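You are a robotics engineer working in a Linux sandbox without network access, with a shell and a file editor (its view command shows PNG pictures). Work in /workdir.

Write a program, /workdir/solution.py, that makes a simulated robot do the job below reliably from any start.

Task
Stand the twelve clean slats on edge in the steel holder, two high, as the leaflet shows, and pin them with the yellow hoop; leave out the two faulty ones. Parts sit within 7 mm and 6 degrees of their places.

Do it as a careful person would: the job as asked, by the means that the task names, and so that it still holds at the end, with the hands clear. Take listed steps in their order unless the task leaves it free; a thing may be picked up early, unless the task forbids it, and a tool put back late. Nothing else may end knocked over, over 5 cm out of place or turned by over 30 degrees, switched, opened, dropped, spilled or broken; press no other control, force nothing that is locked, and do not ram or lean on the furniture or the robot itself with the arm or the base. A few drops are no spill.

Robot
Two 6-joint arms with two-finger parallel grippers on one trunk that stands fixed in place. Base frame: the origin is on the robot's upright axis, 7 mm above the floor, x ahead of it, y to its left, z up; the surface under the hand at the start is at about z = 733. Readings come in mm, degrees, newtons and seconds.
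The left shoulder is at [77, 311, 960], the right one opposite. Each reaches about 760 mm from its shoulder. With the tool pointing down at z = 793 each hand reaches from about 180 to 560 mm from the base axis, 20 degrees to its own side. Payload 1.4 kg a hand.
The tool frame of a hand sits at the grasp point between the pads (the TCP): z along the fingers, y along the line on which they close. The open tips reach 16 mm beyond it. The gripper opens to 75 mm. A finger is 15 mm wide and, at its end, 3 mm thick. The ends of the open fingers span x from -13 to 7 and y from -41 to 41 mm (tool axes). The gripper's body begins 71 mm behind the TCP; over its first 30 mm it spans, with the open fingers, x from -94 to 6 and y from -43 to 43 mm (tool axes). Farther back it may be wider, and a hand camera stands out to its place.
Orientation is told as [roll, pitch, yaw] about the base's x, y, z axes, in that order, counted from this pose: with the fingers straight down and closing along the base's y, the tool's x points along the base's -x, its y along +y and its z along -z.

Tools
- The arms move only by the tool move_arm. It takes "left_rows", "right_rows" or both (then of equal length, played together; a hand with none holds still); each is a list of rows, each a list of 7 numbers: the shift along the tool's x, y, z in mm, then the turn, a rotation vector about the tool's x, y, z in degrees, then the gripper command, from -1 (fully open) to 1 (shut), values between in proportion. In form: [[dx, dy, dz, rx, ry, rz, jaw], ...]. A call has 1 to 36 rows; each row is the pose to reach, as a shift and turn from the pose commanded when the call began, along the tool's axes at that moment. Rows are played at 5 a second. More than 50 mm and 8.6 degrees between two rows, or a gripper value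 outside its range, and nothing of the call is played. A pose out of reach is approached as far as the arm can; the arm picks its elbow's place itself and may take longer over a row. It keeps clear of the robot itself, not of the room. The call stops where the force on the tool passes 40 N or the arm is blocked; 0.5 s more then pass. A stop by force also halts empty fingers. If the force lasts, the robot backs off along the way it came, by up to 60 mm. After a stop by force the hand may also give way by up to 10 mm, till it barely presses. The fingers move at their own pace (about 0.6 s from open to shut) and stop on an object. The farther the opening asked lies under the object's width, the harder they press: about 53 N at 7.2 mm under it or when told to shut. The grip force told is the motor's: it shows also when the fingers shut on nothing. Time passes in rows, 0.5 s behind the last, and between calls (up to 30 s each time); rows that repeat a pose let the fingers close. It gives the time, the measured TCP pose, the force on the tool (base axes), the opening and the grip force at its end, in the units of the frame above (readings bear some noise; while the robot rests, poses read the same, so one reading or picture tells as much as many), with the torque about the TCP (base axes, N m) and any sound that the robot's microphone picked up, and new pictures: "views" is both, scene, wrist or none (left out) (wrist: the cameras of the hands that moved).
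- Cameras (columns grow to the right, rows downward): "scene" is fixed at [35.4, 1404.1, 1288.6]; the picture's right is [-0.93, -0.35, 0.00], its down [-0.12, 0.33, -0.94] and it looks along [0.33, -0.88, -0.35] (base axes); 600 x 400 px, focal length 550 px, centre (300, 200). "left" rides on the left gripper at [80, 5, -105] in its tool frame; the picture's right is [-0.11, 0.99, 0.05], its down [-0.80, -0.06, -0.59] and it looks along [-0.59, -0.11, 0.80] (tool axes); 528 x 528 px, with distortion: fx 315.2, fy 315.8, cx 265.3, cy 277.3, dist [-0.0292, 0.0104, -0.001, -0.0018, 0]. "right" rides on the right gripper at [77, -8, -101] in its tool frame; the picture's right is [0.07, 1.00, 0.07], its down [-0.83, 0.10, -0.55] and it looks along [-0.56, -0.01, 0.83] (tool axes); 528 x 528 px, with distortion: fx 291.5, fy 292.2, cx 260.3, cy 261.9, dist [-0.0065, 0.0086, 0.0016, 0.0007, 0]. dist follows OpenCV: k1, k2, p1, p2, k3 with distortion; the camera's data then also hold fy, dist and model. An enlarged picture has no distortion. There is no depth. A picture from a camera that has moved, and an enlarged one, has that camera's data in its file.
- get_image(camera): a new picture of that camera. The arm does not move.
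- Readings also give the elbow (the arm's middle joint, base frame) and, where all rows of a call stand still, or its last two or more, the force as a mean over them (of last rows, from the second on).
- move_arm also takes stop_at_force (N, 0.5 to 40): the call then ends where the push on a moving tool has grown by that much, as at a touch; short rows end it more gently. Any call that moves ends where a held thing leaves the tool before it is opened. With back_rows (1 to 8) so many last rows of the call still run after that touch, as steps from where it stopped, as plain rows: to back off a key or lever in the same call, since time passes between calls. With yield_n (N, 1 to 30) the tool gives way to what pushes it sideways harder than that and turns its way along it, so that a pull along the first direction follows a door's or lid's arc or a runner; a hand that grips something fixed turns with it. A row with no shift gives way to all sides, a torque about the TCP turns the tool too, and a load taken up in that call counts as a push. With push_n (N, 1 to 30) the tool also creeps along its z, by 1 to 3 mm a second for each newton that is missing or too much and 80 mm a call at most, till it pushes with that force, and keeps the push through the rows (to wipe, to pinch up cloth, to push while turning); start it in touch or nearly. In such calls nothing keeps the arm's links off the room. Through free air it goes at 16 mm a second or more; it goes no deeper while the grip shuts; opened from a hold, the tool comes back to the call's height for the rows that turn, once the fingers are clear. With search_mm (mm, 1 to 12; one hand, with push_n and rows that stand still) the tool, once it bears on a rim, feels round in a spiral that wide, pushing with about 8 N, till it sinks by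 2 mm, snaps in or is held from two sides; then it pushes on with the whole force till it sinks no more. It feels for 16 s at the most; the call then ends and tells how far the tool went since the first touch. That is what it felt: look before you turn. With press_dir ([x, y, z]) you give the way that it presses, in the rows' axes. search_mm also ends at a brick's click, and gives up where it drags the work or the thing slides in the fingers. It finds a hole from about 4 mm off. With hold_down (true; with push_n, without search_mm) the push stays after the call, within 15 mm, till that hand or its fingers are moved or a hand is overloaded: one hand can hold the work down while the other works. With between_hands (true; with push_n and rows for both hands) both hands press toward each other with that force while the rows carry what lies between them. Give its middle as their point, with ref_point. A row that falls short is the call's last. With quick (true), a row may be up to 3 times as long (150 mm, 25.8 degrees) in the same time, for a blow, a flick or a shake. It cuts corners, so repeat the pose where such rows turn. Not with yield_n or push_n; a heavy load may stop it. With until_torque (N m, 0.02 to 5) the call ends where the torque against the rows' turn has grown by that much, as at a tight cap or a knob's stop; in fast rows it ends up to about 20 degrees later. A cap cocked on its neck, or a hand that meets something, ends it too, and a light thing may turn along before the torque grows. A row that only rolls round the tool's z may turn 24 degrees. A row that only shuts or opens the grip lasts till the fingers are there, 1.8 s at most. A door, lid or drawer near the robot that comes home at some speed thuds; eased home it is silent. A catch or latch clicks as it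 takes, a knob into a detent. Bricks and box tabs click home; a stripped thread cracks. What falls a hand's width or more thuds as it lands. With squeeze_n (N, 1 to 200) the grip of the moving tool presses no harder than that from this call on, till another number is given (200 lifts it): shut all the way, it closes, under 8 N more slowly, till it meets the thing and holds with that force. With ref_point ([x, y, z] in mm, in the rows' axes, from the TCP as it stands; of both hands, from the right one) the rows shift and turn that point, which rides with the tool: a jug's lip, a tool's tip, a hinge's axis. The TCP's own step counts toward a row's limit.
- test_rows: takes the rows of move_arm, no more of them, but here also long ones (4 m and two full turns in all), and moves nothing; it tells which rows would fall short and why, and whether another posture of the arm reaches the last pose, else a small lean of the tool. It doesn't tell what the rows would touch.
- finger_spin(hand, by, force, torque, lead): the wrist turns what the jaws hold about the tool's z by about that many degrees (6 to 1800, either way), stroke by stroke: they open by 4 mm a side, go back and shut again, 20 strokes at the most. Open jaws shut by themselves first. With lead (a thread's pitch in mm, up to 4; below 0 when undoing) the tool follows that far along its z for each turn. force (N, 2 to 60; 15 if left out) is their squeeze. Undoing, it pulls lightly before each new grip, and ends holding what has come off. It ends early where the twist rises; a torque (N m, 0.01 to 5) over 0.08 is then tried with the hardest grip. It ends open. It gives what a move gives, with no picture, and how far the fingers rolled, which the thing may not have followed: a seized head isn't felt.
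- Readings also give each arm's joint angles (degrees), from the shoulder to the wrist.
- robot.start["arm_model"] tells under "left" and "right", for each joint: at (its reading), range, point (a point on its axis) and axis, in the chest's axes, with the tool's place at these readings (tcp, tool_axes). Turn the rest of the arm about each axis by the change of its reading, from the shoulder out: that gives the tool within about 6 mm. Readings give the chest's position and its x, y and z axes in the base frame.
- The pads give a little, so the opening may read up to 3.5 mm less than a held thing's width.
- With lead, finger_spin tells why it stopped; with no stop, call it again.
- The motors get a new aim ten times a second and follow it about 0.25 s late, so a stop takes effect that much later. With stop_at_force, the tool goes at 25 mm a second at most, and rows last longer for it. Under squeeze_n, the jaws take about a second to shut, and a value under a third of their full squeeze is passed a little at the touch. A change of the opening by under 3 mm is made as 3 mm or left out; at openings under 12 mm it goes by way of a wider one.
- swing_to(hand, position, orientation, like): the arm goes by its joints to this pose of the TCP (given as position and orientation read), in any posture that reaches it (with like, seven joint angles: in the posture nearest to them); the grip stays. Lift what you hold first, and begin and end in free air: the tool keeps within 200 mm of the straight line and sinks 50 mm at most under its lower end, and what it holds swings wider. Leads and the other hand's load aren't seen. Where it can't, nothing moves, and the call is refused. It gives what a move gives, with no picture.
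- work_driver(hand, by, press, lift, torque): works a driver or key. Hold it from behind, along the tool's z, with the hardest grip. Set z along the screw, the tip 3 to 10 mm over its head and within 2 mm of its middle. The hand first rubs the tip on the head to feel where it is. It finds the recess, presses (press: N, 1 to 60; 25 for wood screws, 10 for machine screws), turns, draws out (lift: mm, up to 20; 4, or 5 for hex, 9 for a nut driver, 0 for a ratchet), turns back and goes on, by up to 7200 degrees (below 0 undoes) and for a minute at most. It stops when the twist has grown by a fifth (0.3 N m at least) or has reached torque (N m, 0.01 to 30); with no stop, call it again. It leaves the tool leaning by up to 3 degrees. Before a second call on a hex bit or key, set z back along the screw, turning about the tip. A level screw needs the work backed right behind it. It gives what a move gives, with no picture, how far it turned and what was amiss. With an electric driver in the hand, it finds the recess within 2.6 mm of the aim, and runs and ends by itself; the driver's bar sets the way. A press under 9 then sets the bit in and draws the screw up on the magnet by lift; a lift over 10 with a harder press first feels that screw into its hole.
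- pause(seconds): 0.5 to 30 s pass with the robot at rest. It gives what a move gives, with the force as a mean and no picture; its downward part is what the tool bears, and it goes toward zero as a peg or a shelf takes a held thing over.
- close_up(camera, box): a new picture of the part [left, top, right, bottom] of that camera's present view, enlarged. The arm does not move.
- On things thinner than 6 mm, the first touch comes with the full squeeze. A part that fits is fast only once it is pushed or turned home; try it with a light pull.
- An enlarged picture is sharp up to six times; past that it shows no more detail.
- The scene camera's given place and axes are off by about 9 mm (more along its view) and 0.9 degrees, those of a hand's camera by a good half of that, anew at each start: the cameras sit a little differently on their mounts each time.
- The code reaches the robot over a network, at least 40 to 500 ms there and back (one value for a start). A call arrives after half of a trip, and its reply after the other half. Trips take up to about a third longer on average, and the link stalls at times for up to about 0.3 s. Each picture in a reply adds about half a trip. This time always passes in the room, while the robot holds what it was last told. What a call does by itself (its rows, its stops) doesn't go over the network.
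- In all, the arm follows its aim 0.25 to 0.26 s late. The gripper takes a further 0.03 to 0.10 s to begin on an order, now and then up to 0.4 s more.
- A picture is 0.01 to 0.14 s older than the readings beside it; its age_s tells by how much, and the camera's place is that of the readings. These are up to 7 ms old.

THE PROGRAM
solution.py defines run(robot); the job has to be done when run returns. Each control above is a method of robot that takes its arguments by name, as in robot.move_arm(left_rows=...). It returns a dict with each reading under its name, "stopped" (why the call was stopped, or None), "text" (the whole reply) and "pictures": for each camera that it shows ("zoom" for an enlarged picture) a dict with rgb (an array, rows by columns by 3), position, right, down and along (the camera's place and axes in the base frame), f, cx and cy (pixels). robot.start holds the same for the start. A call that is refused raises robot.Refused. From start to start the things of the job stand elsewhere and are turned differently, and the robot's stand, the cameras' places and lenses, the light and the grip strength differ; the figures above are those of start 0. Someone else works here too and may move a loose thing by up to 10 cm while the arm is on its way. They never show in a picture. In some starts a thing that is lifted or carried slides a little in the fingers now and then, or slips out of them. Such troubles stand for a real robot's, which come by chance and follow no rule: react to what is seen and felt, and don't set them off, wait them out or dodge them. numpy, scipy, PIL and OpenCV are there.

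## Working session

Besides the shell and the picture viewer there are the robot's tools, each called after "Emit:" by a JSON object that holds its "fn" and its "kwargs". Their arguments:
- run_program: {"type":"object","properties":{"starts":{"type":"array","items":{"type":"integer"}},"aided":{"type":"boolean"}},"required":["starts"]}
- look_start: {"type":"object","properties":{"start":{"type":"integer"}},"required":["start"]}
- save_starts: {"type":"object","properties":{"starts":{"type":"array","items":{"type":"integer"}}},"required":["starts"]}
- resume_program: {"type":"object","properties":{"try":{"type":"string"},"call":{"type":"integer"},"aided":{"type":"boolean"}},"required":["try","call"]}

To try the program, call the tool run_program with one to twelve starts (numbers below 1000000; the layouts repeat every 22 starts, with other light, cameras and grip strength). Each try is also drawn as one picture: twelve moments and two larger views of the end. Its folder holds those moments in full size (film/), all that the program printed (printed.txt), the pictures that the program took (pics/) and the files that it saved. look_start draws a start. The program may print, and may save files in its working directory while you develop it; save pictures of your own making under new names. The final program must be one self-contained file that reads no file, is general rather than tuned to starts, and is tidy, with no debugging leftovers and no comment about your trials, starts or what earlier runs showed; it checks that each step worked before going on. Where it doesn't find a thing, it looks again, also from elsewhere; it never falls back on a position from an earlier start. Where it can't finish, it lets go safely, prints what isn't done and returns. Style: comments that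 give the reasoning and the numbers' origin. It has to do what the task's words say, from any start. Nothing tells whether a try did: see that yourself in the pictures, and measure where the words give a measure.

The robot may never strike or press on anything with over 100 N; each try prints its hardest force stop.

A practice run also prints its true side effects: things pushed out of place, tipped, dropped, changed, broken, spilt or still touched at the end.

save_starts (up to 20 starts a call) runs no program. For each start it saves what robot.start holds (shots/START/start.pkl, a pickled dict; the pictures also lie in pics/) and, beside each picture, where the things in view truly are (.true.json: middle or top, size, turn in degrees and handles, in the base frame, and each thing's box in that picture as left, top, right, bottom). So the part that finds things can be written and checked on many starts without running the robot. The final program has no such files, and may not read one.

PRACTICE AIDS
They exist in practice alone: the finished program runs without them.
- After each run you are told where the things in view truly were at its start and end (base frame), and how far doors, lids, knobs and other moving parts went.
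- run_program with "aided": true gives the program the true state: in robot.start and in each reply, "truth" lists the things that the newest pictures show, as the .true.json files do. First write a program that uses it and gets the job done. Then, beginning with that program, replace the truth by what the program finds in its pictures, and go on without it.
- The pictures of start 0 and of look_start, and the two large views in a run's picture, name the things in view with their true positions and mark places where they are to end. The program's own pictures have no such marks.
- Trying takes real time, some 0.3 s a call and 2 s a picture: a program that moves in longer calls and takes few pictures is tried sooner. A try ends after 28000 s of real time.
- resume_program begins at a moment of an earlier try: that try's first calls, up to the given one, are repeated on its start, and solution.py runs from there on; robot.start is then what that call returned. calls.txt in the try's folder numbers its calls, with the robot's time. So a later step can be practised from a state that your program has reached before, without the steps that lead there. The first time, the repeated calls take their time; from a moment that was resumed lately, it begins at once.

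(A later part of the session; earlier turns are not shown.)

```bash
cd /workdir && cat src/c_vision.py
```

```text
# ---------------------------------------------------------------------------
# Shapes, measured in pictures from several sides. The job's things are told at their nominal
# size; all share one scale, which the survey finds.
# ---------------------------------------------------------------------------

LENGTH, WIDTH, THICK = 300.0, 45.0, 19.0    # a slat, along its own x, y, z

# The holder's frame: on the bench midway between its two holes, x to the stop, y to the posts.
LEG_X, HOLE_RADIUS, BEARER_Z, POST_Y, STOP_X = 85.0, 6.5, 30.0, 124.0, 153.0
HOLDER_BOXES = [((-118, -22, 0), (158, 149, 7)),                                        # plate
                ((-99, -22, 0), (-71, 149, 30)), ((71, -22, 0), (99, 149, 30)),         # bearers
                ((-97, 124, 0), (-73, 141, 135)), ((73, 124, 0), (97, 141, 135)),       # posts
                ((153, 12, 0), (159, 141, 122))]                                        # stop

# The hoop's frame: in the middle of its black sleeve, x along the bar, z up.
ROD_RADIUS, SLEEVE_RADIUS, SLEEVE_X, LEG_LENGTH, PARKED_Z = 5.0, 9.0, 39.0, 155.0, 160.0
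HOOP_BOXES = [((-90, -9, -9), (90, 9, 9)), ((-90, -5, -155), (-80, 5, 0)), ((80, -5, -155), (90, 5, 0))]
BLOCK_BOX = ((-114, -15, -160), (114, 15, -116))        # what the hoop is parked in

# A finger in the tool's frame: at each z, its least x and its thickness. Its other edge is at x = 7.
TIP_Z = 16.0
FINGER = np.array([(16, -6, 3), (3, -11, 5.5), (-10, -22, 8.5), (-30, -41, 16), (-48, -66, 23), (-58, -94, 24),
                   (-70, -94, 24)])

# Mixes of red, green and blue that fall off from a thing to what lies beside it.
WOOD = np.array([1.0, 0.0, -0.85])          # wood against the bench, steel or the wall
LIT_WOOD = np.array([1.0, 0.0, -0.3])       # a slat's top against its shaded side
YELLOW = np.array([-0.7, 1.7, -1.0])        # the hoop against wood or anything grey
DARK = np.array([-0.5, -0.5, -0.5])         # a hole against the steel round it


def corners(low, high):
    return np.stack(grid(*zip(low, high)), -1)


def placed(pose, boxes, scale=1.0):
    """Boxes given by two corners in the frame `pose`, as (pose of the middle, half sizes)."""
    return [(pose @ shift(*np.add(high, low) * scale / 2), np.subtract(high, low) * scale / 2) for low, high in boxes]


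def hidden(eye, points, boxes):
    """Whether a box lies between the eye and each point."""
    result = np.zeros(points.shape[:-1], bool)
    for pose, half in boxes:
        start = apply(inv(pose), eye)
        ray = apply(inv(pose), points) - start + 1e-9
        a, b = (-half - start) / ray, (half - start) / ray
        enter, leave = np.minimum(a, b).max(-1), np.maximum(a, b).min(-1)
        result |= (enter < leave) & (leave > 0) & (enter < 1)
    return result


class Thing:
    """Something rigid. Its outline(eye) gives points on the edges to be seen from `eye`, in its
    own frame, each with the edge's direction, the way outward and the colour mix that falls there."""
    shape = []

    def __init__(self, pose, scale):
        self.pose, self.scale = pose, scale

    @property
    def middle(self):
        return self.pose[:3, 3]

    def boxes(self):
        return placed(self.pose, self.shape, self.scale)


def slat_edges():
    """Points about 14 mm apart on a slat's twelve edges, with the normals of the two faces."""
    half, rows = np.array([LENGTH, WIDTH, THICK]) / 2, []
    for axis, count, part in ((X, 20, 0.94), (Y, 5, 0.7), (Z, 3, 0.5)):
        along, first, second = np.roll(np.eye(3), -axis, 0)
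        for t, a, b in zip(*grid(np.linspace(-part, part, count), (-1, 1), (-1, 1))):
            rows.append(((t * along + a * first + b * second) * half, along, a * first, b * second))
    return np.swapaxes(rows, 0, 1)


class Slat(Thing):
    shape = [((-LENGTH / 2, -WIDTH / 2, -THICK / 2), (LENGTH / 2, WIDTH / 2, THICK / 2))]
    edges = slat_edges()
    lying = True        # then only the top's edges count: the lower ones are lost in shadow
    flaw = 0.0

    def outline(self, eye):
        points, along, first, second = self.edges
        points = points * self.scale
        sight = apply(inv(self.pose), eye) - points
        seen_1, seen_2 = (first * sight).sum(1) > 0, (second * sight).sum(1) > 0
        top_1, top_2 = seen_1 & (first @ self.pose[2, :3] > 0.8), seen_2 & (second @ self.pose[2, :3] > 0.8)
        rim = seen_1 != seen_2
        outward = np.where(rim[:, None], first + second, np.where(top_1[:, None], second, first))
        colour = np.where(rim[:, None], WOOD, LIT_WOOD)
        keep = top_1 | top_2 | (rim & (not self.lying))
        return points[keep], along[keep], outward[keep], colour[keep]


class Holder(Thing):
    """Found by its two holes: the grey edges have little contrast, and slats come to hide them."""
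    shape = HOLDER_BOXES

    def outline(self, eye):
        x, angle = grid((-LEG_X, LEG_X), np.arange(16) * np.pi / 8)
        outward = np.c_[np.cos(angle), np.sin(angle), 0 * x]
        points = np.c_[x, 0 * x, BEARER_Z + 0 * x] + HOLE_RADIUS * outward
        return points * self.scale, np.cross(outward, [0, 0, 1]), outward, np.tile(DARK, (len(x), 1))


class Hoop(Thing):
    shape = HOOP_BOXES
    # The middle line of the straight yellow parts, and its direction.
    spine = np.array([((x, 0, z), (0, 0, 1)) for x in (-LEG_X, LEG_X) for z in np.arange(-146, -24, 6)]
                     + [((s * x, 0, 0), (1, 0, 0)) for s in (-1, 1) for x in np.arange(44, 66, 4)], float)

    def outline(self, eye):
        middle, along = self.spine[:, 0] * self.scale, self.spine[:, 1]
        side = unit(np.cross(along, apply(inv(self.pose), eye) - middle))
        outward = np.r_[side, -side]
        points = np.r_[middle, middle] + ROD_RADIUS * self.scale * outward
        return points, np.r_[along, along], outward, np.tile(YELLOW, (len(points), 1))


# ---------------------------------------------------------------------------
# Measuring in pictures
# ---------------------------------------------------------------------------

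def camera_pose(picture):
    pose = shift(*picture["position"])
    pose[:3, :3] = Rotation.from_matrix(np.c_[picture["right"], picture["down"], picture["along"]]).as_matrix()
    return pose


class View:
    """A hand camera's picture without distortion, and where it was truly taken from."""

    def __init__(self, arm, picture):
        self.arm, self.opening = arm, arm.opening
        self.angles = arm.q - arm.errors[0]
        self.told_mount = inv(arm.told_tool) @ camera_pose(picture)
        self.nudge = np.zeros(6)            # what the arm's model leaves unexplained in this view
        self.f, self.centre = picture["f"], np.array([picture["cx"], picture["cy"]]) - 0.5
        self.rgb = np.ascontiguousarray(picture["rgb"], np.uint8)
        self.size = self.rgb.shape[1::-1]
        if picture.get("dist") is not None:
            ideal = np.array([[self.f, 0, self.centre[0]], [0, self.f, self.centre[1]], [0, 0, 1]])
            lens = ideal.copy()
            lens[1, 1] = picture["fy"]
            maps = cv2.initUndistortRectifyMap(lens, np.array(picture["dist"], float), None, ideal, self.size,
                                               cv2.CV_32FC1)
            self.rgb = cv2.remap(self.rgb, *maps, cv2.INTER_CUBIC, borderMode=cv2.BORDER_REPLICATE)
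        self.rgb = self.rgb.astype(np.float32)
        self.locate()
        self.mask_hand()

    def locate(self):
        self.frames = chain(self.arm.base, self.angles + self.arm.errors[0])
        self.pose = self.frames[-1] @ self.told_mount @ to_pose(self.arm.errors[2]) @ to_pose(self.nudge)
        self.eye = self.pose[:3, 3]

    def mask_hand(self, margin=2.0):
        """Mark what the camera's own hand hides, with `margin` mm to spare."""
        parts = [corners((-94, -46, -100), (9, 46, -58 + margin))]
        for side in (-1, 1):
            rings = [corners((x - margin, side * (self.opening / 2 - margin), z),
                             (7 + margin, side * (self.opening / 2 + thick + margin), z + margin))
                     for z, x, thick in FINGER]
            parts += [np.r_[a, b] for a, b in zip(rings, rings[1:])]
        self.clear = np.zeros(self.rgb.shape[:2], np.uint8)
        self.clear[4:-4, 4:-4] = 1
        for part in parts:
            pixels = np.clip(self.project(apply(self.frames[-1], part))[0], -2e4, 2e4)
            cv2.fillConvexPoly(self.clear, cv2.convexHull(pixels.astype(np.int32)), 0)

    def project(self, points):
        """Pixels, and the pixels that a mm spans there."""
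        local = (points - self.eye) @ self.pose[:3, :3]
        zoom = self.f / np.maximum(local[..., 2], 0.01)
        return local[..., :2] * zoom[..., None] + self.centre, zoom

    def sees(self, pixels):
        index = np.clip(pixels, 0, np.subtract(self.size, 1)).round().astype(int)
        return self.clear[index[..., 1], index[..., 0]] > 0

    def sample(self, pixels, image=None):
        image = self.rgb if image is None else image
        flat = np.clip(pixels, -9, 9999).astype(np.float32).reshape(len(pixels), -1, 2)
        values = cv2.remap(image, flat, None, cv2.INTER_LINEAR, borderMode=cv2.BORDER_REPLICATE)
        return values.reshape(pixels.shape[:-1] + image.shape[2:])


class Edges:
    """The edge points of a thing that a view should show, and where it does show them."""

    def __init__(self, view, thing, screens=()):
        self.view, self.thing = view, thing
        local, along, outward, colour = thing.outline(view.eye)
        points = apply(thing.pose, local)
        pixels, zoom = view.project(points)
        tangent = view.project(apply(thing.pose, local + along))[0] - pixels
        normal = unit(tangent[:, ::-1] * [1, -1])
        normal *= np.sign(((view.project(apply(thing.pose, local + outward))[0] - pixels) * normal).sum(1))[:, None]
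        keep = view.sees(pixels) & (norm(tangent, axis=1) > 0.2 * zoom) & ~hidden(view.eye, points, screens)
        self.local, self.along, self.outward, self.colour = local[keep], along[keep], outward[keep], colour[keep]
        self.pixels, self.zoom, self.normal = pixels[keep], zoom[keep], normal[keep]
        self.found = np.zeros(keep.sum(), bool)

    def find(self, reach):
        """Move each point to the steepest fall of its colour within `reach` mm across the edge."""
        if not len(self.pixels):
            return self
        reach = np.clip(reach * self.zoom, 2, 40)[:, None]
        steps = np.arange(-int(reach.max()) - 3, int(reach.max()) + 3.1, 0.5)
        across = self.pixels[:, None] + self.normal[:, None] * steps[:, None]
        sideways = (self.normal[:, ::-1] * [1, -1])[:, None]
        width = 1 if isinstance(self.thing, Holder) else 2          # a hole's edge curves away
        profile = np.mean([self.view.sample(across + k * sideways) for k in range(-width, width + 1)], 0)
        fall = -2 * ndimage.gaussian_filter1d(np.einsum("nsc,nc->ns", profile, self.colour), 1.6, axis=1, order=1)
        peaks = (fall >= np.roll(fall, 1, 1)) & (fall > np.roll(fall, -1, 1)) & (abs(steps) <= reach)
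        best = np.clip(np.argmax(fall * peaks * (1 - 0.4 * (steps / reach) ** 2), 1), 1, len(steps) - 2)
        index = np.arange(len(best))
        a, b, c = (fall[index, best + k] for k in (-1, 0, 1))
        # Grain alone makes falls of up to about 2 levels a pixel.
        self.found = peaks[index, best] & (b > 3.5)
        offset = np.where(self.found, steps[best] + 0.25 * (a - c) / np.minimum(a - 2 * b + c, -1e-6), 0)
        self.pixels = self.pixels + self.normal * offset[:, None]
        self.found &= self.view.sees(self.pixels + 2 * self.normal)
        return self

    def misfit(self):
        """The model's points, their pixels beyond the found edges, and those pixels' gradient."""
        points = apply(self.thing.pose, self.local)
        pixels, zoom = self.view.project(points)
        depthwise = -((pixels - self.view.centre) * self.normal).sum(1) / self.view.f
        gradient = (np.c_[self.normal, depthwise] * zoom[:, None]) @ self.view.pose[:3, :3].T
        return points, ((pixels - self.pixels) * self.normal).sum(1), gradient

    def agree(self, mm=1.5):
        return self.found & (abs(self.misfit()[1]) < np.maximum(mm * self.zoom, 1))


def step_gradient(pose, points, gradient):
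    """How misfits change with a step of the frame `pose`, if the points ride with it."""
    return np.c_[gradient @ pose[:3, :3], np.cross(points - pose[:3, 3], gradient) @ pose[:3, :3]]


def fit(thing, views, freedom, reaches=(8, 5, 3, 2), screens=()):
    """Move a thing onto its edges, by about `freedom` at most. Gives the edges last found."""
    start = thing.pose
    for reach in reaches:
        found = [Edges(view, thing, screens).find(reach) for view in views]
        for softness in (0.5, 0.3, 0.2):
            weights = np.diag(1 / freedom ** 2)
            pull = weights @ to_step(inv(start) @ thing.pose)
            for edges in found:
                points, misfit, gradient = edges.misfit()
                rows = step_gradient(thing.pose, points, gradient)
                # An edge is good to half a pixel, the camera's place to about a mm; strays fade out.
                weight = edges.found / (0.25 + edges.zoom ** 2) / (1 + (misfit / (softness * reach * edges.zoom)) ** 2)
                weights = weights + rows.T @ (rows * weight[:, None])
                pull = pull + rows.T @ (weight * misfit)
            thing.pose = thing.pose @ to_pose(-np.linalg.solve(weights, pull))
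    return found


def agreement(found, least=10):
    """The share of the expected edge points that were seen in place."""
    agree = np.concatenate([edges.agree() for edges in found])
    return agree.sum() / max(len(agree), least)


def contrast(edges, poses, mm):
    """How well the picture would show the edges, `mm` to either side, at each of many poses."""
    view = edges.view
    if not len(edges.local):
        return np.zeros(len(poses))
    pixels = view.project(apply(poses, edges.local))[0]
    aside = edges.normal * np.maximum(mm * edges.zoom, 2)[:, None]
    fall = np.einsum("pnc,nc->pn", view.sample(pixels - aside) - view.sample(pixels + aside), edges.colour)
    return np.where(view.sees(pixels - aside) & view.sees(pixels + aside), np.tanh(fall / 40), 0.3).sum(1)


class Plan:
    """Views redrawn as seen from straight above on the level z; what's at that level lines up."""

    def __init__(self, views, z, cell, low=(100, -900), high=(950, 950), screens=()):
        self.cell, self.low = cell, np.array(low, float)
        x, y = np.meshgrid(*[np.arange(a, b, cell) for a, b in zip(low, high)])
        points = np.stack([x, y, z + 0 * x], -1)
        self.layers = []
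        for view in views:
            pixels = view.project(points)[0]
            seen = view.sees(pixels) & (unit(view.eye - points)[..., Z] > 0.42)     # not at a graze
            seen[seen] = ~hidden(view.eye, points[seen], screens)
            self.layers.append((view.sample(pixels), seen))


def slat_candidates(views, top, width, length, screens=()):
    """Poses on the level `top` at which the views show a light strip of that size, best first."""
    plan = Plan(views, top, 3.0, screens=screens)
    total, count, wooden = 0.0, 0.0, 0.0
    for rgb, seen in plan.layers:
        light = cv2.GaussianBlur(rgb @ np.float32([1, 0, -0.55]), (0, 0), 0.8)
        slope = np.stack(np.gradient(light)[::-1], -1)
        seen = ndimage.binary_erosion(seen, iterations=2).astype(np.float32)
        total = total + slope / np.hypot(norm(slope, axis=-1), 8)[..., None] * seen[..., None]
        wooden = wooden + seen * (rgb[..., 0] > 1.12 * rgb[..., 2])
        count = count + seen
    maps = np.dstack([total, wooden, count]) / np.maximum(count, 1)[..., None]
    left, upper, wide, high = cv2.boundingRect(np.uint8(maps[..., 2] > 0.5))
    long, short = round(length / plan.cell / 2), round(width / plan.cell / 2)
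    size = int(np.hypot(wide, high)) + 2 * long
    hits = []
    for angle in np.arange(-90, 90, 1.5) * DEG:
        axes = turn(Z, angle)[:2, :2]
        warp = np.c_[axes, [left + wide / 2, upper + high / 2] - axes @ [size / 2, size / 2]]
        turned = cv2.warpAffine(maps, warp, (size, size), flags=cv2.INTER_LINEAR | cv2.WARP_INVERSE_MAP)
        slope_x, slope_y, wood, seen = cv2.split(turned)
        cover = cv2.blur(seen, (2 * long + 1, 1))
        sides = cv2.blur(float(axes[0, 1]) * slope_x + float(axes[1, 1]) * slope_y, (2 * long + 1, 1))
        sides /= np.maximum(cover, 0.6)
        ends = cv2.blur(float(axes[0, 0]) * slope_x + float(axes[1, 0]) * slope_y, (5, 2 * short - 1))
        # Light must rise at one long side and fall at the other; the ends then tell the middle.
        score = np.minimum(np.roll(sides, short, 0), -np.roll(sides, -short, 0))
        if score.max() < 0.45:
            continue
        area = (2 * long + 1, 2 * short - 1)
        score *= (score > 0.45) & (cv2.blur(wood, area) > 0.4 * cv2.blur(seen, area))
        score += 0.15 * (np.roll(ends, long, 1) - np.roll(ends, -long, 1))
        for row, column in zip(*np.nonzero((score > 0.45) & (score == cv2.dilate(score, np.ones((9, 41)))))):
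            hits.append((score[row, column], *(plan.low + plan.cell * (warp @ [column, row, 1])), angle))
    return [shift(x, y, top) @ turn(Z, angle) for _, x, y, angle in sorted(hits, reverse=True)]


def distance(points, boxes):
    """From each point to the nearest box; below 0 inside one."""
    nearest = np.full(points.shape[:-1], 1e3)
    for pose, half in boxes:
        beyond = abs((points - pose[:3, 3]) @ pose[:3, :3]) - half
        outside = np.maximum(beyond, 0)
        inside = np.minimum(np.maximum(np.maximum(beyond[..., 0], beyond[..., 1]), beyond[..., 2]), 0)
        nearest = np.minimum(nearest, np.sqrt(np.einsum("...i,...i", outside, outside)) + inside)
    return nearest


def overlap(slat, others):
    """The share of a slat's middle line that lies in or within 12 mm of other slats."""
    line = apply(slat.pose, np.linspace(-0.5, 0.5, 21)[:, None] * [LENGTH * slat.scale, 0, 0])
    return np.mean(distance(line, [box for other in others for box in other.boxes()]) < 12)


def flaw(slat, views, screens=()):
    """The share of a slat's top that is far darker or greyer than its best wood: knots or stain."""
    x, y = np.meshgrid(np.arange(-142, 143, 2.0), np.arange(-16, 17, 2.0))
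    up = THICK / 2 * np.sign(slat.pose[2, 2])
    points = apply(slat.pose, np.stack([x, y, up + 0 * x], -1) * slat.scale)
    layers = []
    for view in views:
        pixels = view.project(points)[0]
        seen = view.sees(pixels) & ~hidden(view.eye, points, screens)
        if seen.mean() > 0.4 and unit(view.eye - slat.middle)[Z] > 0.42:
            light = cv2.GaussianBlur(view.sample(pixels) @ [1, 0, -0.6], (0, 0), 1.2)
            layers.append(np.ma.array(light / np.percentile(light[seen], 85), mask=~seen))
    return float((np.ma.median(np.ma.array(layers), 0) < 0.72).mean()) if layers else 0.0
```

```bash
cd /workdir && cat src/d_survey.py; cat dev/lay.py; cat dev/mont.py
```

```text
# ---------------------------------------------------------------------------
# The survey: where things are, and how wrong the arms' readings are
# ---------------------------------------------------------------------------

# The size of the errors that the robot's description allows: joints' zeros, foot, camera's mount.
ERROR_SIZES = np.r_[spread(0.7 * DEG, 2.5), spread((12, 3, 4), (0.3, 0.8, 0.3)), spread((4, 4, 10), 0.5)]
NUDGE_SIZE = spread(0.35, 0.06)             # what that model misses in one view
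ON_BENCH = spread((30, 30, 0.01), (0.01, 0.01, 15))     # how a thing on a level top can move


class Scene:
    """What is known of the bench. Its frame is the base frame, levelled to the bench's top."""

    def __init__(self):
        self.bench_z = 740.0                # a first guess only: the task gives about 733 +- 10
        self.scale = 1.0
        self.loose = []                     # slats on the bench, the faulty ones too
        self.stack = []                     # slats in the holder, in the leaflet's order
        self.holder = self.hoop = None
        self.block = []

    def fixtures(self):
        return self.block + [box for thing in (self.holder, self.hoop) if thing for box in thing.boxes()]

    def find_slats(self, views, reaches=(8, 5, 3, 2), sure=0.6):
        """Add the slats that the views show flat on the bench and that aren't known yet."""
        screens = self.fixtures() + [box for slat in self.stack for box in slat.boxes()]
        tried = []
        for top in slat_candidates(views, self.bench_z + THICK * self.scale, WIDTH * self.scale,
                                   LENGTH * self.scale, screens):
            slat = Slat(top @ shift(z=-THICK / 2 * self.scale), self.scale)
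            if overlap(slat, self.loose) > 0.15 or overlap(slat, tried) > 0.8:
                continue
            tried.append(Slat(slat.pose, self.scale))
            if not sure or agreement(fit(slat, views, ON_BENCH, reaches, screens), 25) > sure:
                if overlap(slat, self.loose) <= 0.15:
                    self.loose.append(slat)

    def align(self, view, degrees):
        """Turn a new view, by up to `degrees`, so that the known slats fall on those in it."""
        angles = np.linspace(-degrees, degrees, 15) * DEG
        nudges = np.stack(grid([0], [0], [0], angles, angles, angles[[3, 7, 11]]), -1)
        back = view.pose @ inv(view.pose @ to_pose(nudges))
        score = sum(contrast(Edges(view, slat), back @ slat.pose, 5) for slat in self.loose)
        view.nudge = nudges[np.argmax(score * (1 - 0.1 * (norm(nudges, axis=1) / angles[-1]) ** 2))]
        view.locate()
        for reach in (12, 8, 5, 3):
            found = [Edges(view, slat).find(reach) for slat in self.loose]
            for _ in range(3):
                points, misfit, gradient = map(np.concatenate, zip(*[edges.misfit() for edges in found]))
                weight = np.concatenate([edges.found for edges in found]) / (1 + (5 * misfit / reach) ** 2)
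                rows, prior = -step_gradient(view.pose, points, gradient), spread(2 * degrees, degrees / 2) ** -2
                view.nudge = view.nudge - np.linalg.solve(np.diag(prior) + rows.T @ (rows * weight[:, None]),
                                                          prior * view.nudge + rows.T @ (weight * misfit))
                view.locate()

    def adjust(self, arms, views, reaches):
        """Fit all unknowns to all edges at once: both arms' errors, the bench's height, the scale,
        each thing's place and each view's nudge. The links' lengths give the unit of length."""
        things = self.loose + ([self.holder] if self.holder else [])
        sizes = np.r_[ERROR_SIZES, ERROR_SIZES, 15, 0.06, np.tile([100, 100, 1], len(things)),
                      np.tile(NUDGE_SIZE, len(views))]
        first_thing, first_view = 38, 38 + 3 * len(things)
        for reach in reaches:
            found = [(v, t, Edges(view, thing, [] if thing is self.holder else self.fixtures()).find(reach))
                     for v, view in enumerate(views) for t, thing in enumerate(things)]
            found = [(v, t, edges) for v, t, edges in found if edges.found.sum() > 0.4 * max(len(edges.found), 10)]
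            for _ in range(2):
                now = np.r_[arms[0].errors.ravel(), arms[1].errors.ravel(), self.bench_z - 740, self.scale - 1,
                            np.zeros(3 * len(things)), np.concatenate([view.nudge for view in views])]
                weights, pull = np.diag(sizes ** -2), now / sizes ** 2
                for v, t, edges in found:
                    view, thing = edges.view, edges.thing
                    points, misfit, gradient = edges.misfit()
                    by_camera = -step_gradient(view.pose, points, gradient)
                    rows = np.c_[-step_gradient(np.eye(4), points, gradient) @ joint_steps(view.frames, 0).T,
                                 -step_gradient(view.arm.base, points, gradient), by_camera, gradient[:, Z],
                                 ((points - [*thing.middle[:2], self.bench_z]) * gradient).sum(1) / self.scale,
                                 step_gradient(thing.pose, points, gradient)[:, [0, 1, 5]], by_camera]
                    index = np.r_[18 * arms.index(view.arm) + np.arange(18), 36, 37,
                                  first_thing + 3 * t + np.arange(3), first_view + 6 * v + np.arange(6)]
                    weight = edges.found / 0.5 ** 2 / (1 + (5 * misfit / reach) ** 2)
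                    weights[np.ix_(index, index)] += rows.T @ (rows * weight[:, None])
                    pull[index] += rows.T @ (weight * misfit)
                change = -np.linalg.solve(weights, pull)
                for arm, part in zip(arms, change[:36].reshape(2, 3, 6)):
                    arm.errors = arm.errors + part
                self.bench_z += change[36]
                self.scale += change[37]
                for thing, (x, y, angle) in zip(things, change[first_thing:first_view].reshape(-1, 3)):
                    thing.pose, thing.scale = thing.pose @ shift(x, y) @ turn(Z, angle), self.scale
                    thing.pose[Z, 3] = self.bench_z + (0 if thing is self.holder else THICK / 2 * self.scale)
                for view, part in zip(views, change[first_view:].reshape(-1, 6)):
                    view.nudge = view.nudge + part
                    view.locate()

    def find_hoop(self, views):
        """Try the upright hoop everywhere in the middle of the bench against the yellow in the views."""
        x, y, angle = grid(np.arange(280, 640, 8), np.arange(-250, 450, 8), np.arange(-30, 31, 10) * DEG)
        poses = shift(x, y, self.bench_z + PARKED_Z * self.scale) @ turn(Z, angle)
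        points = apply(poses, Hoop.spine[Hoop.spine[:, 0, Z] > -110, 0][::3] * self.scale)
        score = 0.0
        for view in views:
            yellow = np.float32(view.rgb @ YELLOW > 12 + 0.2 * view.rgb[..., 1])
            pixels = view.project(points)[0]
            score = score + (view.sample(pixels, cv2.GaussianBlur(yellow, (0, 0), 5)) * view.sees(pixels)).sum(1)
        hoop = Hoop(poses[np.argmax(score)], self.scale)
        if agreement(fit(hoop, views, ON_BENCH, screens=placed(hoop.pose, [BLOCK_BOX], self.scale)), 40) > 0.35:
            self.hoop, self.block = hoop, placed(hoop.pose, [BLOCK_BOX], self.scale)

    def find_holder(self, views):
        """Look on the bearers' level for two dark spots in grey, as far apart as the hoop's legs."""
        plan = Plan(views, self.bench_z + BEARER_Z * self.scale, 1.5, (220, -350), (720, 350))
        total, count = 0.0, 0.0
        for rgb, seen in plan.layers:
            grey = cv2.GaussianBlur(rgb.mean(-1), (0, 0), 1.3)
            round_it = cv2.morphologyEx(grey, cv2.MORPH_CLOSE, np.ones((1, 15)))
            round_it = np.minimum(round_it, cv2.morphologyEx(grey, cv2.MORPH_CLOSE, np.ones((15, 1))))
            near = cv2.blur(rgb, (11, 11))
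            seen = ndimage.binary_erosion(seen, iterations=5)
            total = total + seen * (near[..., 0] < 1.25 * near[..., 2]) * (round_it - grey) / (round_it + 10)
            count = count + seen
        score = np.float32(total / (count + 1))
        rows, columns = np.nonzero((score > 0.08) & (score == cv2.dilate(score, np.ones((9, 9)))))
        spots = [(score[r, c], plan.low + plan.cell * np.array([c, r])) for r, c in zip(rows, columns)]
        pairs = [(min(a, b), *(near + far) / 2, np.arctan2(*(far - near)[::-1]))
                 for a, near in spots for b, far in spots
                 if abs(norm(far - near) - 2 * LEG_X * self.scale) < 6 and unit(far - near)[X] > 0.7]
        for _, x, y, angle in sorted(pairs, reverse=True)[:3]:
            holder = Holder(shift(x, y, self.bench_z) @ turn(Z, angle), self.scale)
            if agreement(fit(holder, views, ON_BENCH, (4, 3, 2)), 40) > 0.5:
                self.holder = holder
                return


from kin import *
import json
def layout(s):
    T={}
    for c in ['scene','left','right']:
        for t in json.load(open(f'/workdir/shots/{s}/pics/000_{c}.true.json'))['things']:T[(t['name'],tuple(t['centre']))]=t
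    T=list(T.values());sl=[t for t in T if 'slat' in t['name']];hp=[t for t in T if 'hoop' in t['name']][0];k=sl[0]['size'][0]/300
    H=T_(rv([0,0,np.radians(hp['yaw']+90)]),[*hp['centre'][:2],sl[0]['centre'][2]-9.5*k])@shift(0,-199*k,0)
    return H,k,sl
import sys,glob,cv2,numpy as np,os
def mont(files,out,cols=4,size=400):
    ims=[]
    for f in files:
        im=cv2.imread(f) if isinstance(f,str) else f
        k=size/max(im.shape[:2]);im=cv2.resize(im,None,fx=k,fy=k,interpolation=cv2.INTER_AREA if k<1 else cv2.INTER_CUBIC)
        c=np.zeros((size,size,3),np.uint8);c[:im.shape[0],:im.shape[1]]=im[:size,:size]
        if isinstance(f,str):cv2.putText(c,os.path.basename(f)[:-4],(3,size-6),0,.5,(0,255,255),1)
        ims.append(c)
    while len(ims)%cols:ims.append(ims[0]*0)
    cv2.imwrite(out,np.vstack([np.hstack(ims[i:i+cols]) for i in range(0,len(ims),cols)]))
if __name__=='__main__':
    mont(sys.argv[3:],'/workdir/m.png',int(sys.argv[1]),int(sys.argv[2]))
```

View /workdir/start0/pics/000_scene.png

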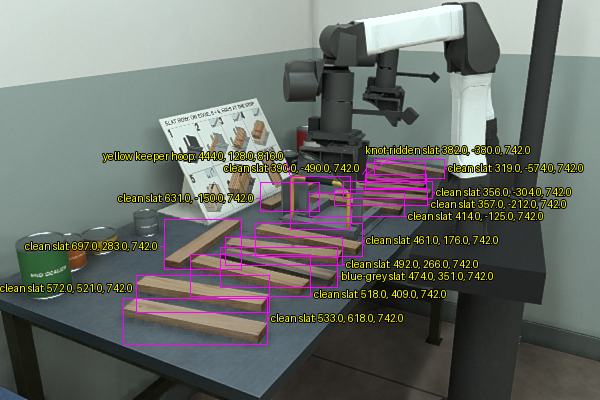

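View /workdir/lay.png

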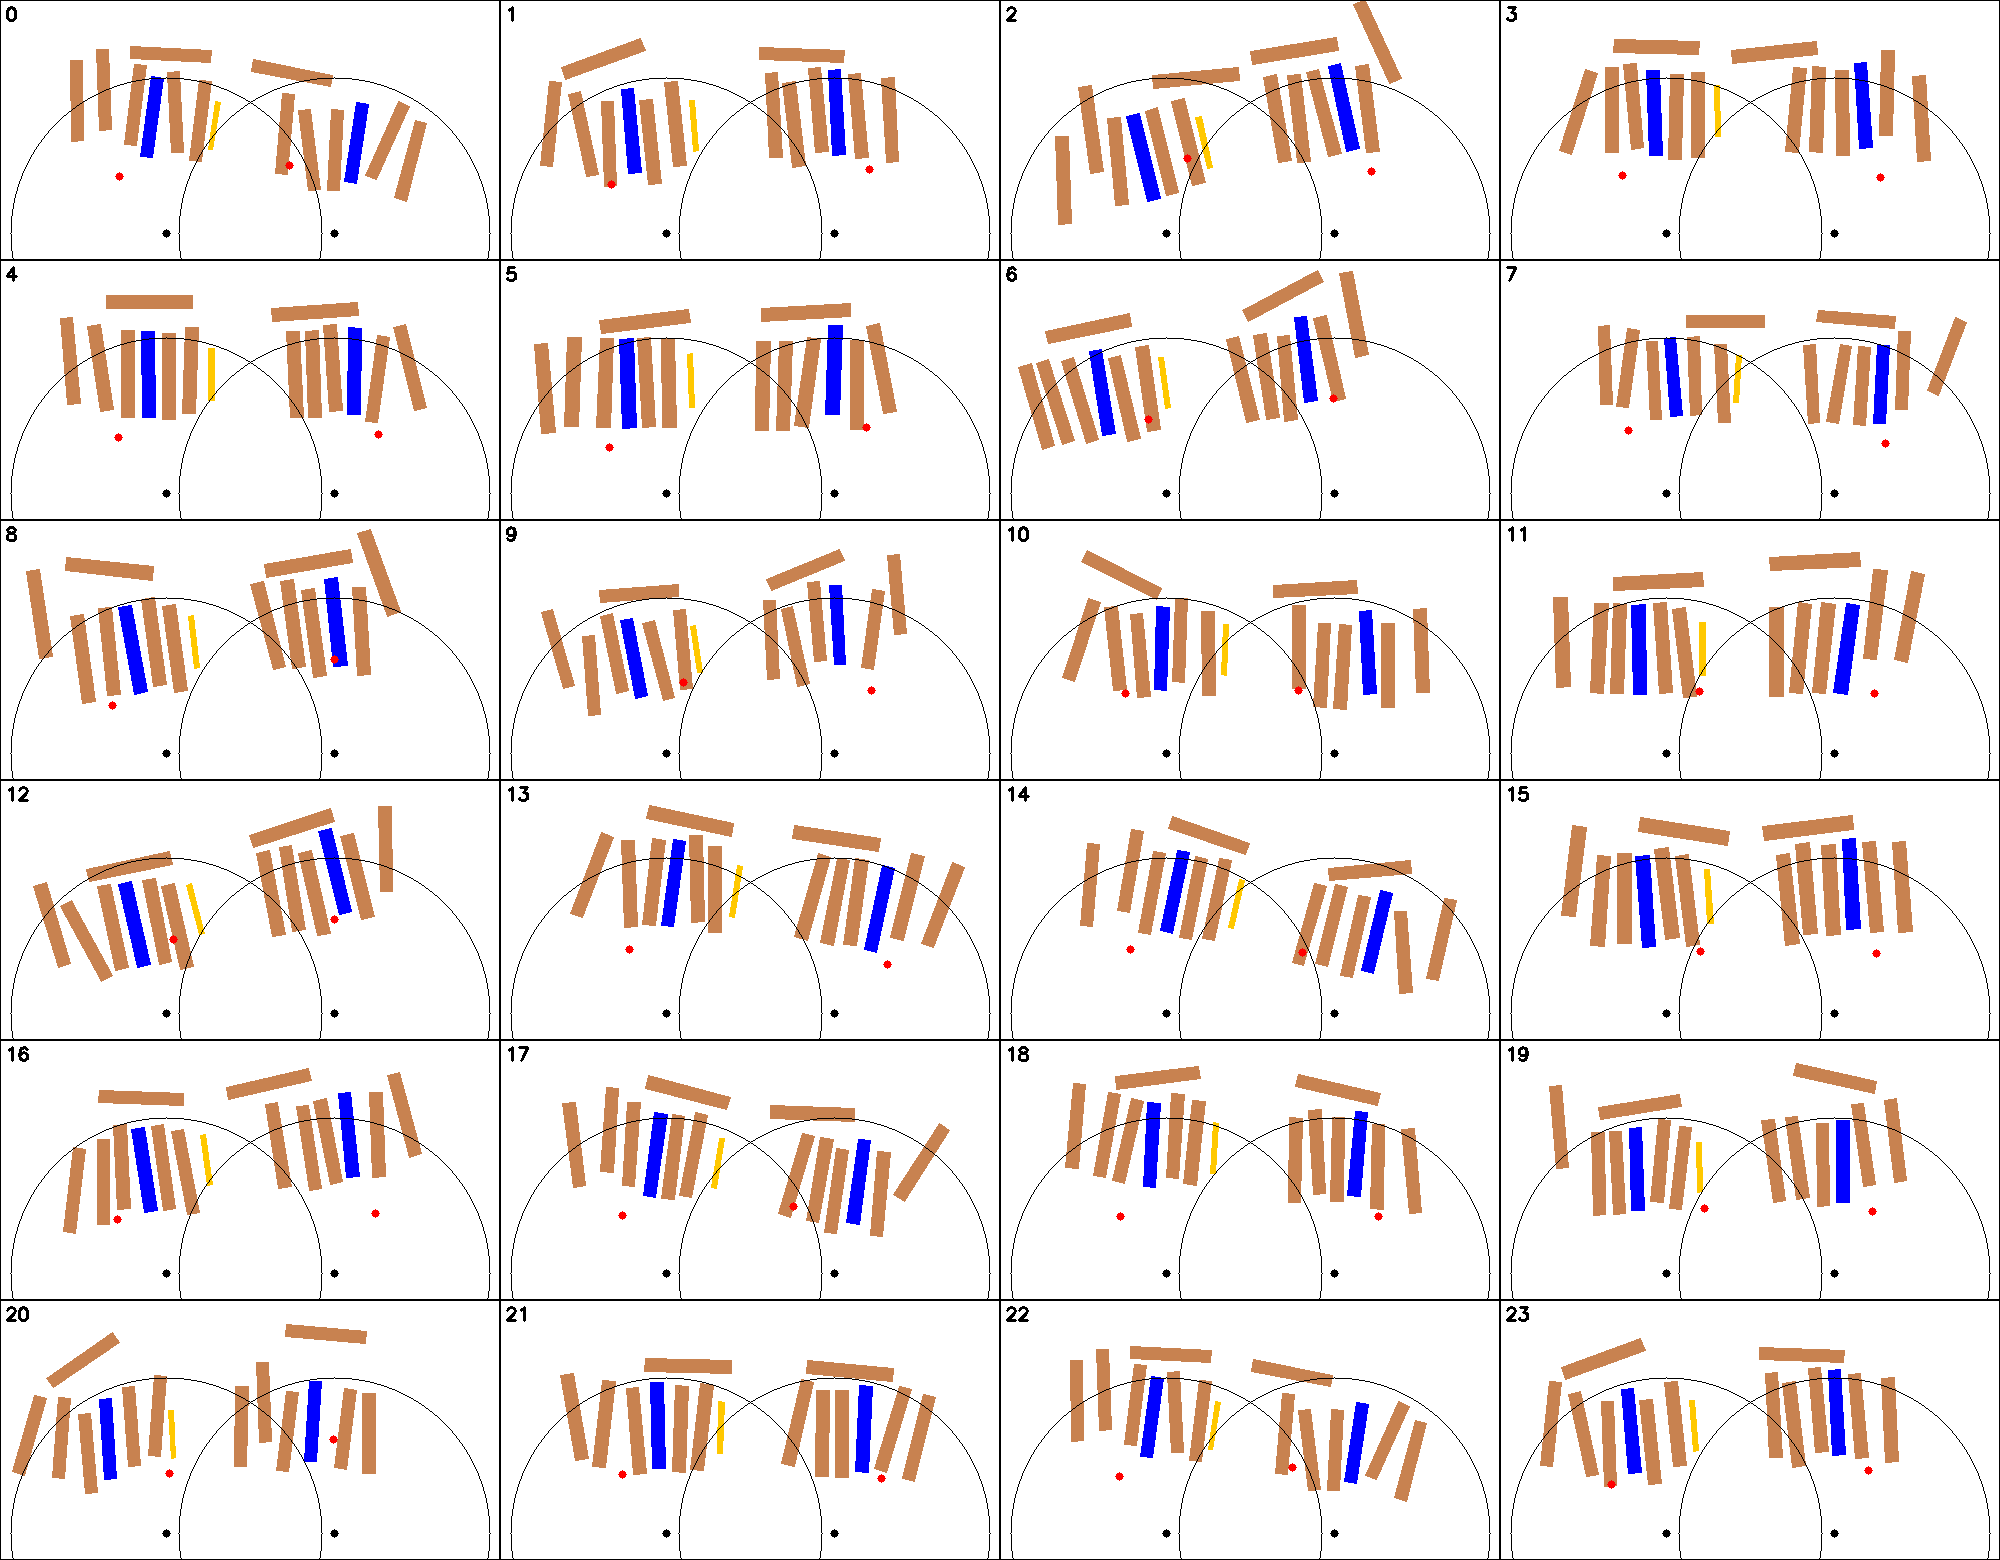

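```bash
cd /workdir && cat dev/kin.py dev/design.py dev/vis0.py; ls runs/007_start0 runs/007_start0/pics | head -50; cat shots/0/pics/000_scene.true.json | head -c 1500
```

```text
import numpy as np, cv2, pickle, time
from scipy.spatial.transform import Rotation as Rot
R0=np.diag([-1.,1.,-1.])
HANDS=('left','right')
def rv(v): return cv2.Rodrigues(np.asarray(v,float))[0]
def logr(R): return Rot.from_matrix(R).as_rotvec()
def rpy(o): return Rot.from_euler('xyz',o,degrees=True).as_matrix()@R0
def to_rpy(R): return Rot.from_matrix(R@R0).as_euler('xyz',degrees=True)
def T_(R,p):
    T=np.eye(4);T[:3,:3]=R;T[:3,3]=p;return T
inv=np.linalg.inv
def turn(axis,a):
    a=np.asarray(a,float);T=np.zeros(a.shape+(4,4));i,j=(axis+1)%3,(axis+2)%3
    T[...,3,3]=T[...,axis,axis]=1;T[...,i,i]=T[...,j,j]=np.cos(a);T[...,j,i]=np.sin(a);T[...,i,j]=-np.sin(a);return T
def shift(x=0,y=0,z=0):
    x,y,z=np.broadcast_arrays(x,y,z);T=np.zeros(x.shape+(4,4))+np.eye(4);T[...,0,3]=x;T[...,1,3]=y;T[...,2,3]=z;return T
J6=[0,1,3,4,5,6]
class Kin:
    def __init__(s,h):
        s.side=1 if h=='left' else -1
        s.rng=np.radians([[-148,148],[-88,118],[-88,85],[-88,88],[-88,88],[-118,118]])
    def frames(s,q):
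        q=np.asarray(q,float)
        F=[shift(60,300*s.side,919)@turn(2,q[...,0])]
        for off,ax,i in(((20,0,41),1,1),((0,0,264),1,2),((245,0,60),1,3),((74,0,0),2,4),((0,0,0),0,5)):
            F.append(F[-1]@shift(*off)@turn(ax,q[...,i]))
        F.append(F[-1]@shift(166.3,0,-44)@turn(1,np.pi/2))
        return F
    def fk(s,q): return s.frames(q)[-1]
    def ik(s,T):
        W=T@turn(1,-np.pi/2)@shift(-166.3,0,44)
        x,y,z=W[...,0,3]-60,W[...,1,3]-300*s.side,W[...,2,3]-960
        q1=np.arctan2(y,x);M=turn(2,-q1)@W
        a=np.arctan2(-M[...,2,0],M[...,0,0]);b=np.arcsin(np.clip(M[...,1,0],-1,1));c=np.arctan2(-M[...,1,2],M[...,1,1])
        r=np.hypot(x,y)-20-74*np.cos(a);z=z+74*np.sin(a);l2=np.hypot(245,60)
        ce=(r*r+z*z-264**2-l2**2)/(2*264*l2);e=np.arccos(np.clip(ce,-1,1))
        q2=np.arctan2(r,z)-np.arctan2(l2*np.sin(e),264+l2*np.cos(e));q3=e-np.arctan2(245,60)
        q=np.stack([q1,q2,q3,a-q2-q3,b,c],-1)
        m=np.minimum(np.minimum(q-s.rng[:,0],s.rng[:,1]-q).min(-1),np.where(ce<1,e/3,1-ce))
        return q,np.degrees(m)
def q_of(r,h):
    q=np.array(r[h+'_joint angles'])[J6]-[0,0,90,0,90,0];m=1 if h=='left' else -1
    return np.radians(q*[-m,1,1,1,m,-m])
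def pose_of(r,h): return T_(rpy(r[h+'_orientation']),r[h+'_position'])
K={h:Kin(h) for h in HANDS}
class Rig:
    def __init__(s,robot):
        s.robot=robot;s.r=robot.start;s.log=[('start',{},robot.start,None)]
        s.cmd={h:pose_of(s.r,h) for h in HANDS};s.jaw={'left':-1,'right':-1}
    def call(s,name,**k):
        r=getattr(s.robot,name)(**k)
        if 'left_position' in r:s.r=r
        s.log.append((name,k,r,{h:T.copy() for h,T in s.cmd.items()}))
        if r.get('stopped'):print('STOP',r['stopped'])
        for l in r['text'].split('\n'):
            if not l.startswith(('left_','right_','time','chest')) and 'allow a turn' not in l and 'of its own' not in l:print('   >',l)
        return r
    def move(s,goals,step=40,turn=8,hold=0,line=False,**k):
        for n in range(1,37):
            rows={};ok=True
            for h,T in goals.items():
                t=np.linspace(0,1,n+1)
                if line:
                    d=inv(s.cmd[h])@T;D=np.array([T_(rv(logr(d[:3,:3])*u),d[:3,3]*u) for u in t])
                else:
                    a,b=K[h].ik(s.cmd[h])[0],K[h].ik(T)[0]
                    D=inv(s.cmd[h])@K[h].fk(a+t[:,None]*(b-a))
                S=inv(D[:-1])@D[1:]
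                ok&=np.linalg.norm(S[:,:3,3],axis=1).max()<step and np.degrees(np.linalg.norm(logr(S[:,:3,:3]),axis=1)).max()<turn
                v=np.c_[D[1:,:3,3],np.degrees(logr(D[1:,:3,:3])),np.full(n,s.jaw[h])].tolist()
                rows[h+'_rows']=v+[v[-1]]*hold
            if ok:break
        for h,T in goals.items():
            if K[h].ik(T)[1]<0:print('UNREACHABLE',h,K[h].ik(T))
        s.cmd.update(goals)
        return s.call('move_arm',**rows,**k)
    def save(s): pickle.dump(s.log,open('log.pkl','wb'))
def P(x,y,z,r=0,p=0,w=0): return T_(rpy([r,p,w]),[x,y,z])
# choose survey views by predicted TCP covariance
from sol import *
import pickle
from lay import layout
rng=np.random.default_rng(0);np.set_printoptions(precision=2,suppress=True,linewidth=200)
cases=[]
for s,h in((0,'right'),(6,'left'),(6,'right'),(13,'left'),(4,'right'),(2,'left')):
    st=pickle.load(open(f'../shots/{s}/start.pkl','rb'));H,k,sl=layout(s)
    cases.append((Arm(h,st),st['pictures'][h],[Slat(shift(*t['centre'])@turn(Z,t['yaw']*DEG),k) for t in sl]))
a0=cases[1][0]
C=[]
while len(C)<500:
    c=np.array([rng.integers(22,56)*10,rng.integers(-5,56)*10,rng.integers(98,110)*10,rng.integers(-9,10)*5,rng.integers(-8,6)*5,rng.integers(-20,21)*5])
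    T=tool_pose(c[:3],c[3:])
    if a0.solve(T)[1]<9 or apply(T,(85,0,-121))[2]<1000:continue
    e=apply(T,(80,0,-105));d=T[:3,:3]@[-.3,0,.95];P=e+d*(745-e[2])/d[2]
    if 380<P[0]<650 and -250<P[1]<560 and d[2]<-.6:C.append(c)
first=[np.array(c) for c in[(350,350,1040,0,-15,0),(440,350,1020,0,-20,0)]]
C=first+C
def mir(c,arm):return tool_pose(c[:3]*[1,arm.side,1],c[3:]*[arm.side,1,arm.side])
def sg(pose,p):return np.c_[step_gradient(pose,np.tile(p,(3,1)),np.eye(3)).T,np.r_[np.zeros((3,3)),pose[:3,:3].T]].T
I=np.zeros((len(cases),len(C),19,19));W=[]
for ci,(arm,pic,sl) in enumerate(cases):
    v=View(arm,pic)
    for i,c in enumerate(C):
        v.angles=arm.solve(mir(c,arm))[0];v.locate();Hh=np.zeros((25,25))
        for s in sl:
            if unit(v.eye-s.middle)[2]<.45:continue
            p,m,g=Edges(v,s).misfit()
            bc=-step_gradient(v.pose,p,g)
            J=np.c_[-step_gradient(np.eye(4),p,g)@joint_steps(v.frames,0).T,-step_gradient(arm.base,p,g),bc,((p-[450,0,740])*g).sum(1),bc];Hh+=J.T@J/.7**2
        Hh[19:,19:]+=np.diag(NUDGE_SIZE**-2)
        I[ci,i]=Hh[:19,:19]-Hh[:19,19:]@np.linalg.solve(Hh[19:,19:],Hh[19:,:19])
    w=0
    for c in[(440,0,820,0,-25,0),(440,0,820,0,-25,0),(430,200,755,0,-10,0),(480,580,755,0,-10,0),(350,0,950,-45,-20,0),(450,-50,900,-40,-20,0)]:
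        fr=chain(arm.base,arm.solve(mir(np.array(c),arm))[0]);p=fr[-1][:3,3]
        J=np.c_[joint_steps(fr,p).T[:3],sg(arm.base,p)[:3],np.zeros((3,7))];w=w+J.T@J/6
    W.append(w)
W=np.array(W);P0=np.diag(np.r_[ERROR_SIZES,.06]**-2)
def cost(sel):return np.einsum('cnij,cji->cn',inv(P0+I[:,sel].sum(1)[:,None]+I),W)
sel=[0,1]
for n in range(12):
    c=cost(sel);m=c.mean(0);m[sel]=9e9;j=m.argmin();sel.append(j);print(len(sel),np.sqrt(c[:,j]))
for it in range(2):
  for n in range(2,len(sel)):
    o=sel[:n]+sel[n+1:];c=cost(o);m=c.mean(0);m[o]=9e9;sel[n]=m.argmin()
print(np.sqrt(c[:,sel[-1]]))
Q={j:a0.solve(mir(C[j],a0))[0] for j in sel};o=[0,1]
while len(o)<len(sel):o.append(min([j for j in sel if j not in o],key=lambda j:norm(Q[j]-Q[o[-1]])))
for j in o:
    T=mir(C[j],a0);e=apply(T,(80,0,-105));d=T[:3,:3]@[-.3,0,.95]
    print(tuple(C[j].tolist()),(Q[j]/DEG).round(),(e+d*(745-e[2])/d[2]).round())
from kin import *
from mont import mont
from scipy.optimize import least_squares
from scipy import ndimage
np.set_printoptions(precision=2,suppress=True,linewidth=200)
def camT(p): return T_(Rot.from_matrix(np.c_[p['right'],p['down'],p['along']]).as_matrix(),p['position'])
def proj(p,T,X):
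    c=(X-T[:3,3])@T[:3,:3];z=np.maximum(c[...,2],1);x=c[...,0]/z;y=c[...,1]/z
    k1,k2,p1,p2,k3=p.get('dist',np.zeros(5));r2=np.minimum(x*x+y*y,4);k=1+r2*(k1+r2*(k2+r2*k3))
    xd=x*k+2*p1*x*y+p2*(r2+2*x*x);yd=y*k+p1*(r2+2*y*y)+2*p2*x*y
    return np.stack([p['f']*xd+p['cx']-.5,p.get('fy',p['f'])*yd+p['cy']-.5],-1)
def box_edges(T,size):
    E=[];h=np.array(size)/2
    for a in range(3):
        b,c=(a+1)%3,(a+2)%3
        for sb in(-1,1):
            for sc in(-1,1):
                p=np.zeros((2,3));p[:,a]=[-h[a],h[a]];p[:,b]=sb*h[b];p[:,c]=sc*h[c]
                E.append(p@T[:3,:3].T+T[:3,3])
    return E
def draw(im,p,T,edges,col=(0,255,0),k=1):
    for e in edges:
        X=e[0]+np.linspace(0,1,12)[:,None]*(e[1]-e[0])
        X=X[((X-T[:3,3])@T[:3,2])>20]
        if len(X)<2:continue
        u=(proj(p,T,X)+.5)*k-.5
        cv2.polylines(im,[np.clip(u*16,-1e6,1e6).astype(np.int32)],False,col,1,cv2.LINE_AA,4)
def slatT(t): return T_(rv([0,0,np.radians(t['yaw'])]),t['centre'])
runs/007_start0:
calls.txt
film
film.png
log.pkl
pics
printed.txt
solution.py

runs/007_start0/pics:
000_left.json
000_left.png
000_right.json
000_right.png
000_scene.json
000_scene.png
002_zoom.json
002_zoom.png
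005_zoom.json
005_zoom.png
007_zoom.json
007_zoom.png
009_zoom.json
009_zoom.png
010_left.json
010_left.png
012_zoom.json
012_zoom.png
013_left.json
013_left.png
014_zoom.json
014_zoom.png
015_left.json
015_left.png
017_zoom.json
017_zoom.png
018_left.json
018_left.png
019_right.json
019_right.png
021_zoom.json
021_zoom.png
022_right.json
022_right.png
023_zoom.json
023_zoom.png
024_right.json
024_right.png
026_zoom.json
026_zoom.png
{"time_s": 0.0, "things": [{"name": "clean slat", "centre": [461.0, 176.0, 742.0], "size": [287.0, 43.0, 18.0], "yaw": -7.0, "tilt": 0, "foot_top_z": [733.0, 752.0], "box": [255, 223, 362, 256]}, {"name": "clean slat", "centre": [492.0, 266.0, 742.0], "size": [287.0, 43.0, 18.0], "yaw": 3.0, "tilt": 0, "foot_top_z": [733.0, 752.0], "box": [225, 237, 342, 265]}, {"name": "clean slat", "centre": [518.0, 409.0, 742.0], "size": [287.0, 43.0, 18.0], "yaw": -7.0, "tilt": 0, "foot_top_z": [733.0, 752.0], "box": [190, 254, 310, 296]}, {"name": "clean slat", "centre": [572.0, 521.0, 742.0], "size": [287.0, 43.0, 18.0], "yaw": 2.0, "tilt": 0, "foot_top_z": [733.0, 752.0], "box": [136, 275, 269, 312]}, {"name": "clean slat", "centre": [533.0, 618.0, 742.0], "size": [287.0, 43.0, 18.0], "yaw": 1.0, "tilt": 0, "foot_top_z": [733.0, 752.0], "box": [123, 298, 267, 344]}, {"name": "clean slat", "centre": [414.0, -125.0, 742.0], "size": [287.0, 43.0, 18.0], "yaw": -5.0, "tilt": 0, "foot_top_z": [733.0, 752.0], "box": [309, 193, 404, 216]}, {"name": "clean slat", "centre": [357.0, -212.0, 742.0], "size": [287.0, 43.0, 18.0], "yaw": 7.0, "tilt": 0, "foot_top_z": [733.0, 752.0], "box": [334, 189, 427, 205]}, {"name": "clean slat", "centre": [356.0, -304.0, 742.0], "size": [287.0, 43.0, 18.0], "yaw": -3.0, "tilt": 0, "foot_top_z": [733.0, 752.0], "box": [343, 181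, 432, 198]}, {"name": "clean slat", "centre": [390.0, -490.0, 742.0], "size": [287.0, 43.0, 18.0], "yaw": -24.0, "tilt": 0, "foot_top_z
```

```bash
cd /workdir && python3 dev/mont.py 4 400 runs/007_start0/pics/{002_zoom,005_zoom,010_left,012_zoom,015_left,019_right,021_zoom,024_right}.png
```

```text
(no output)
```

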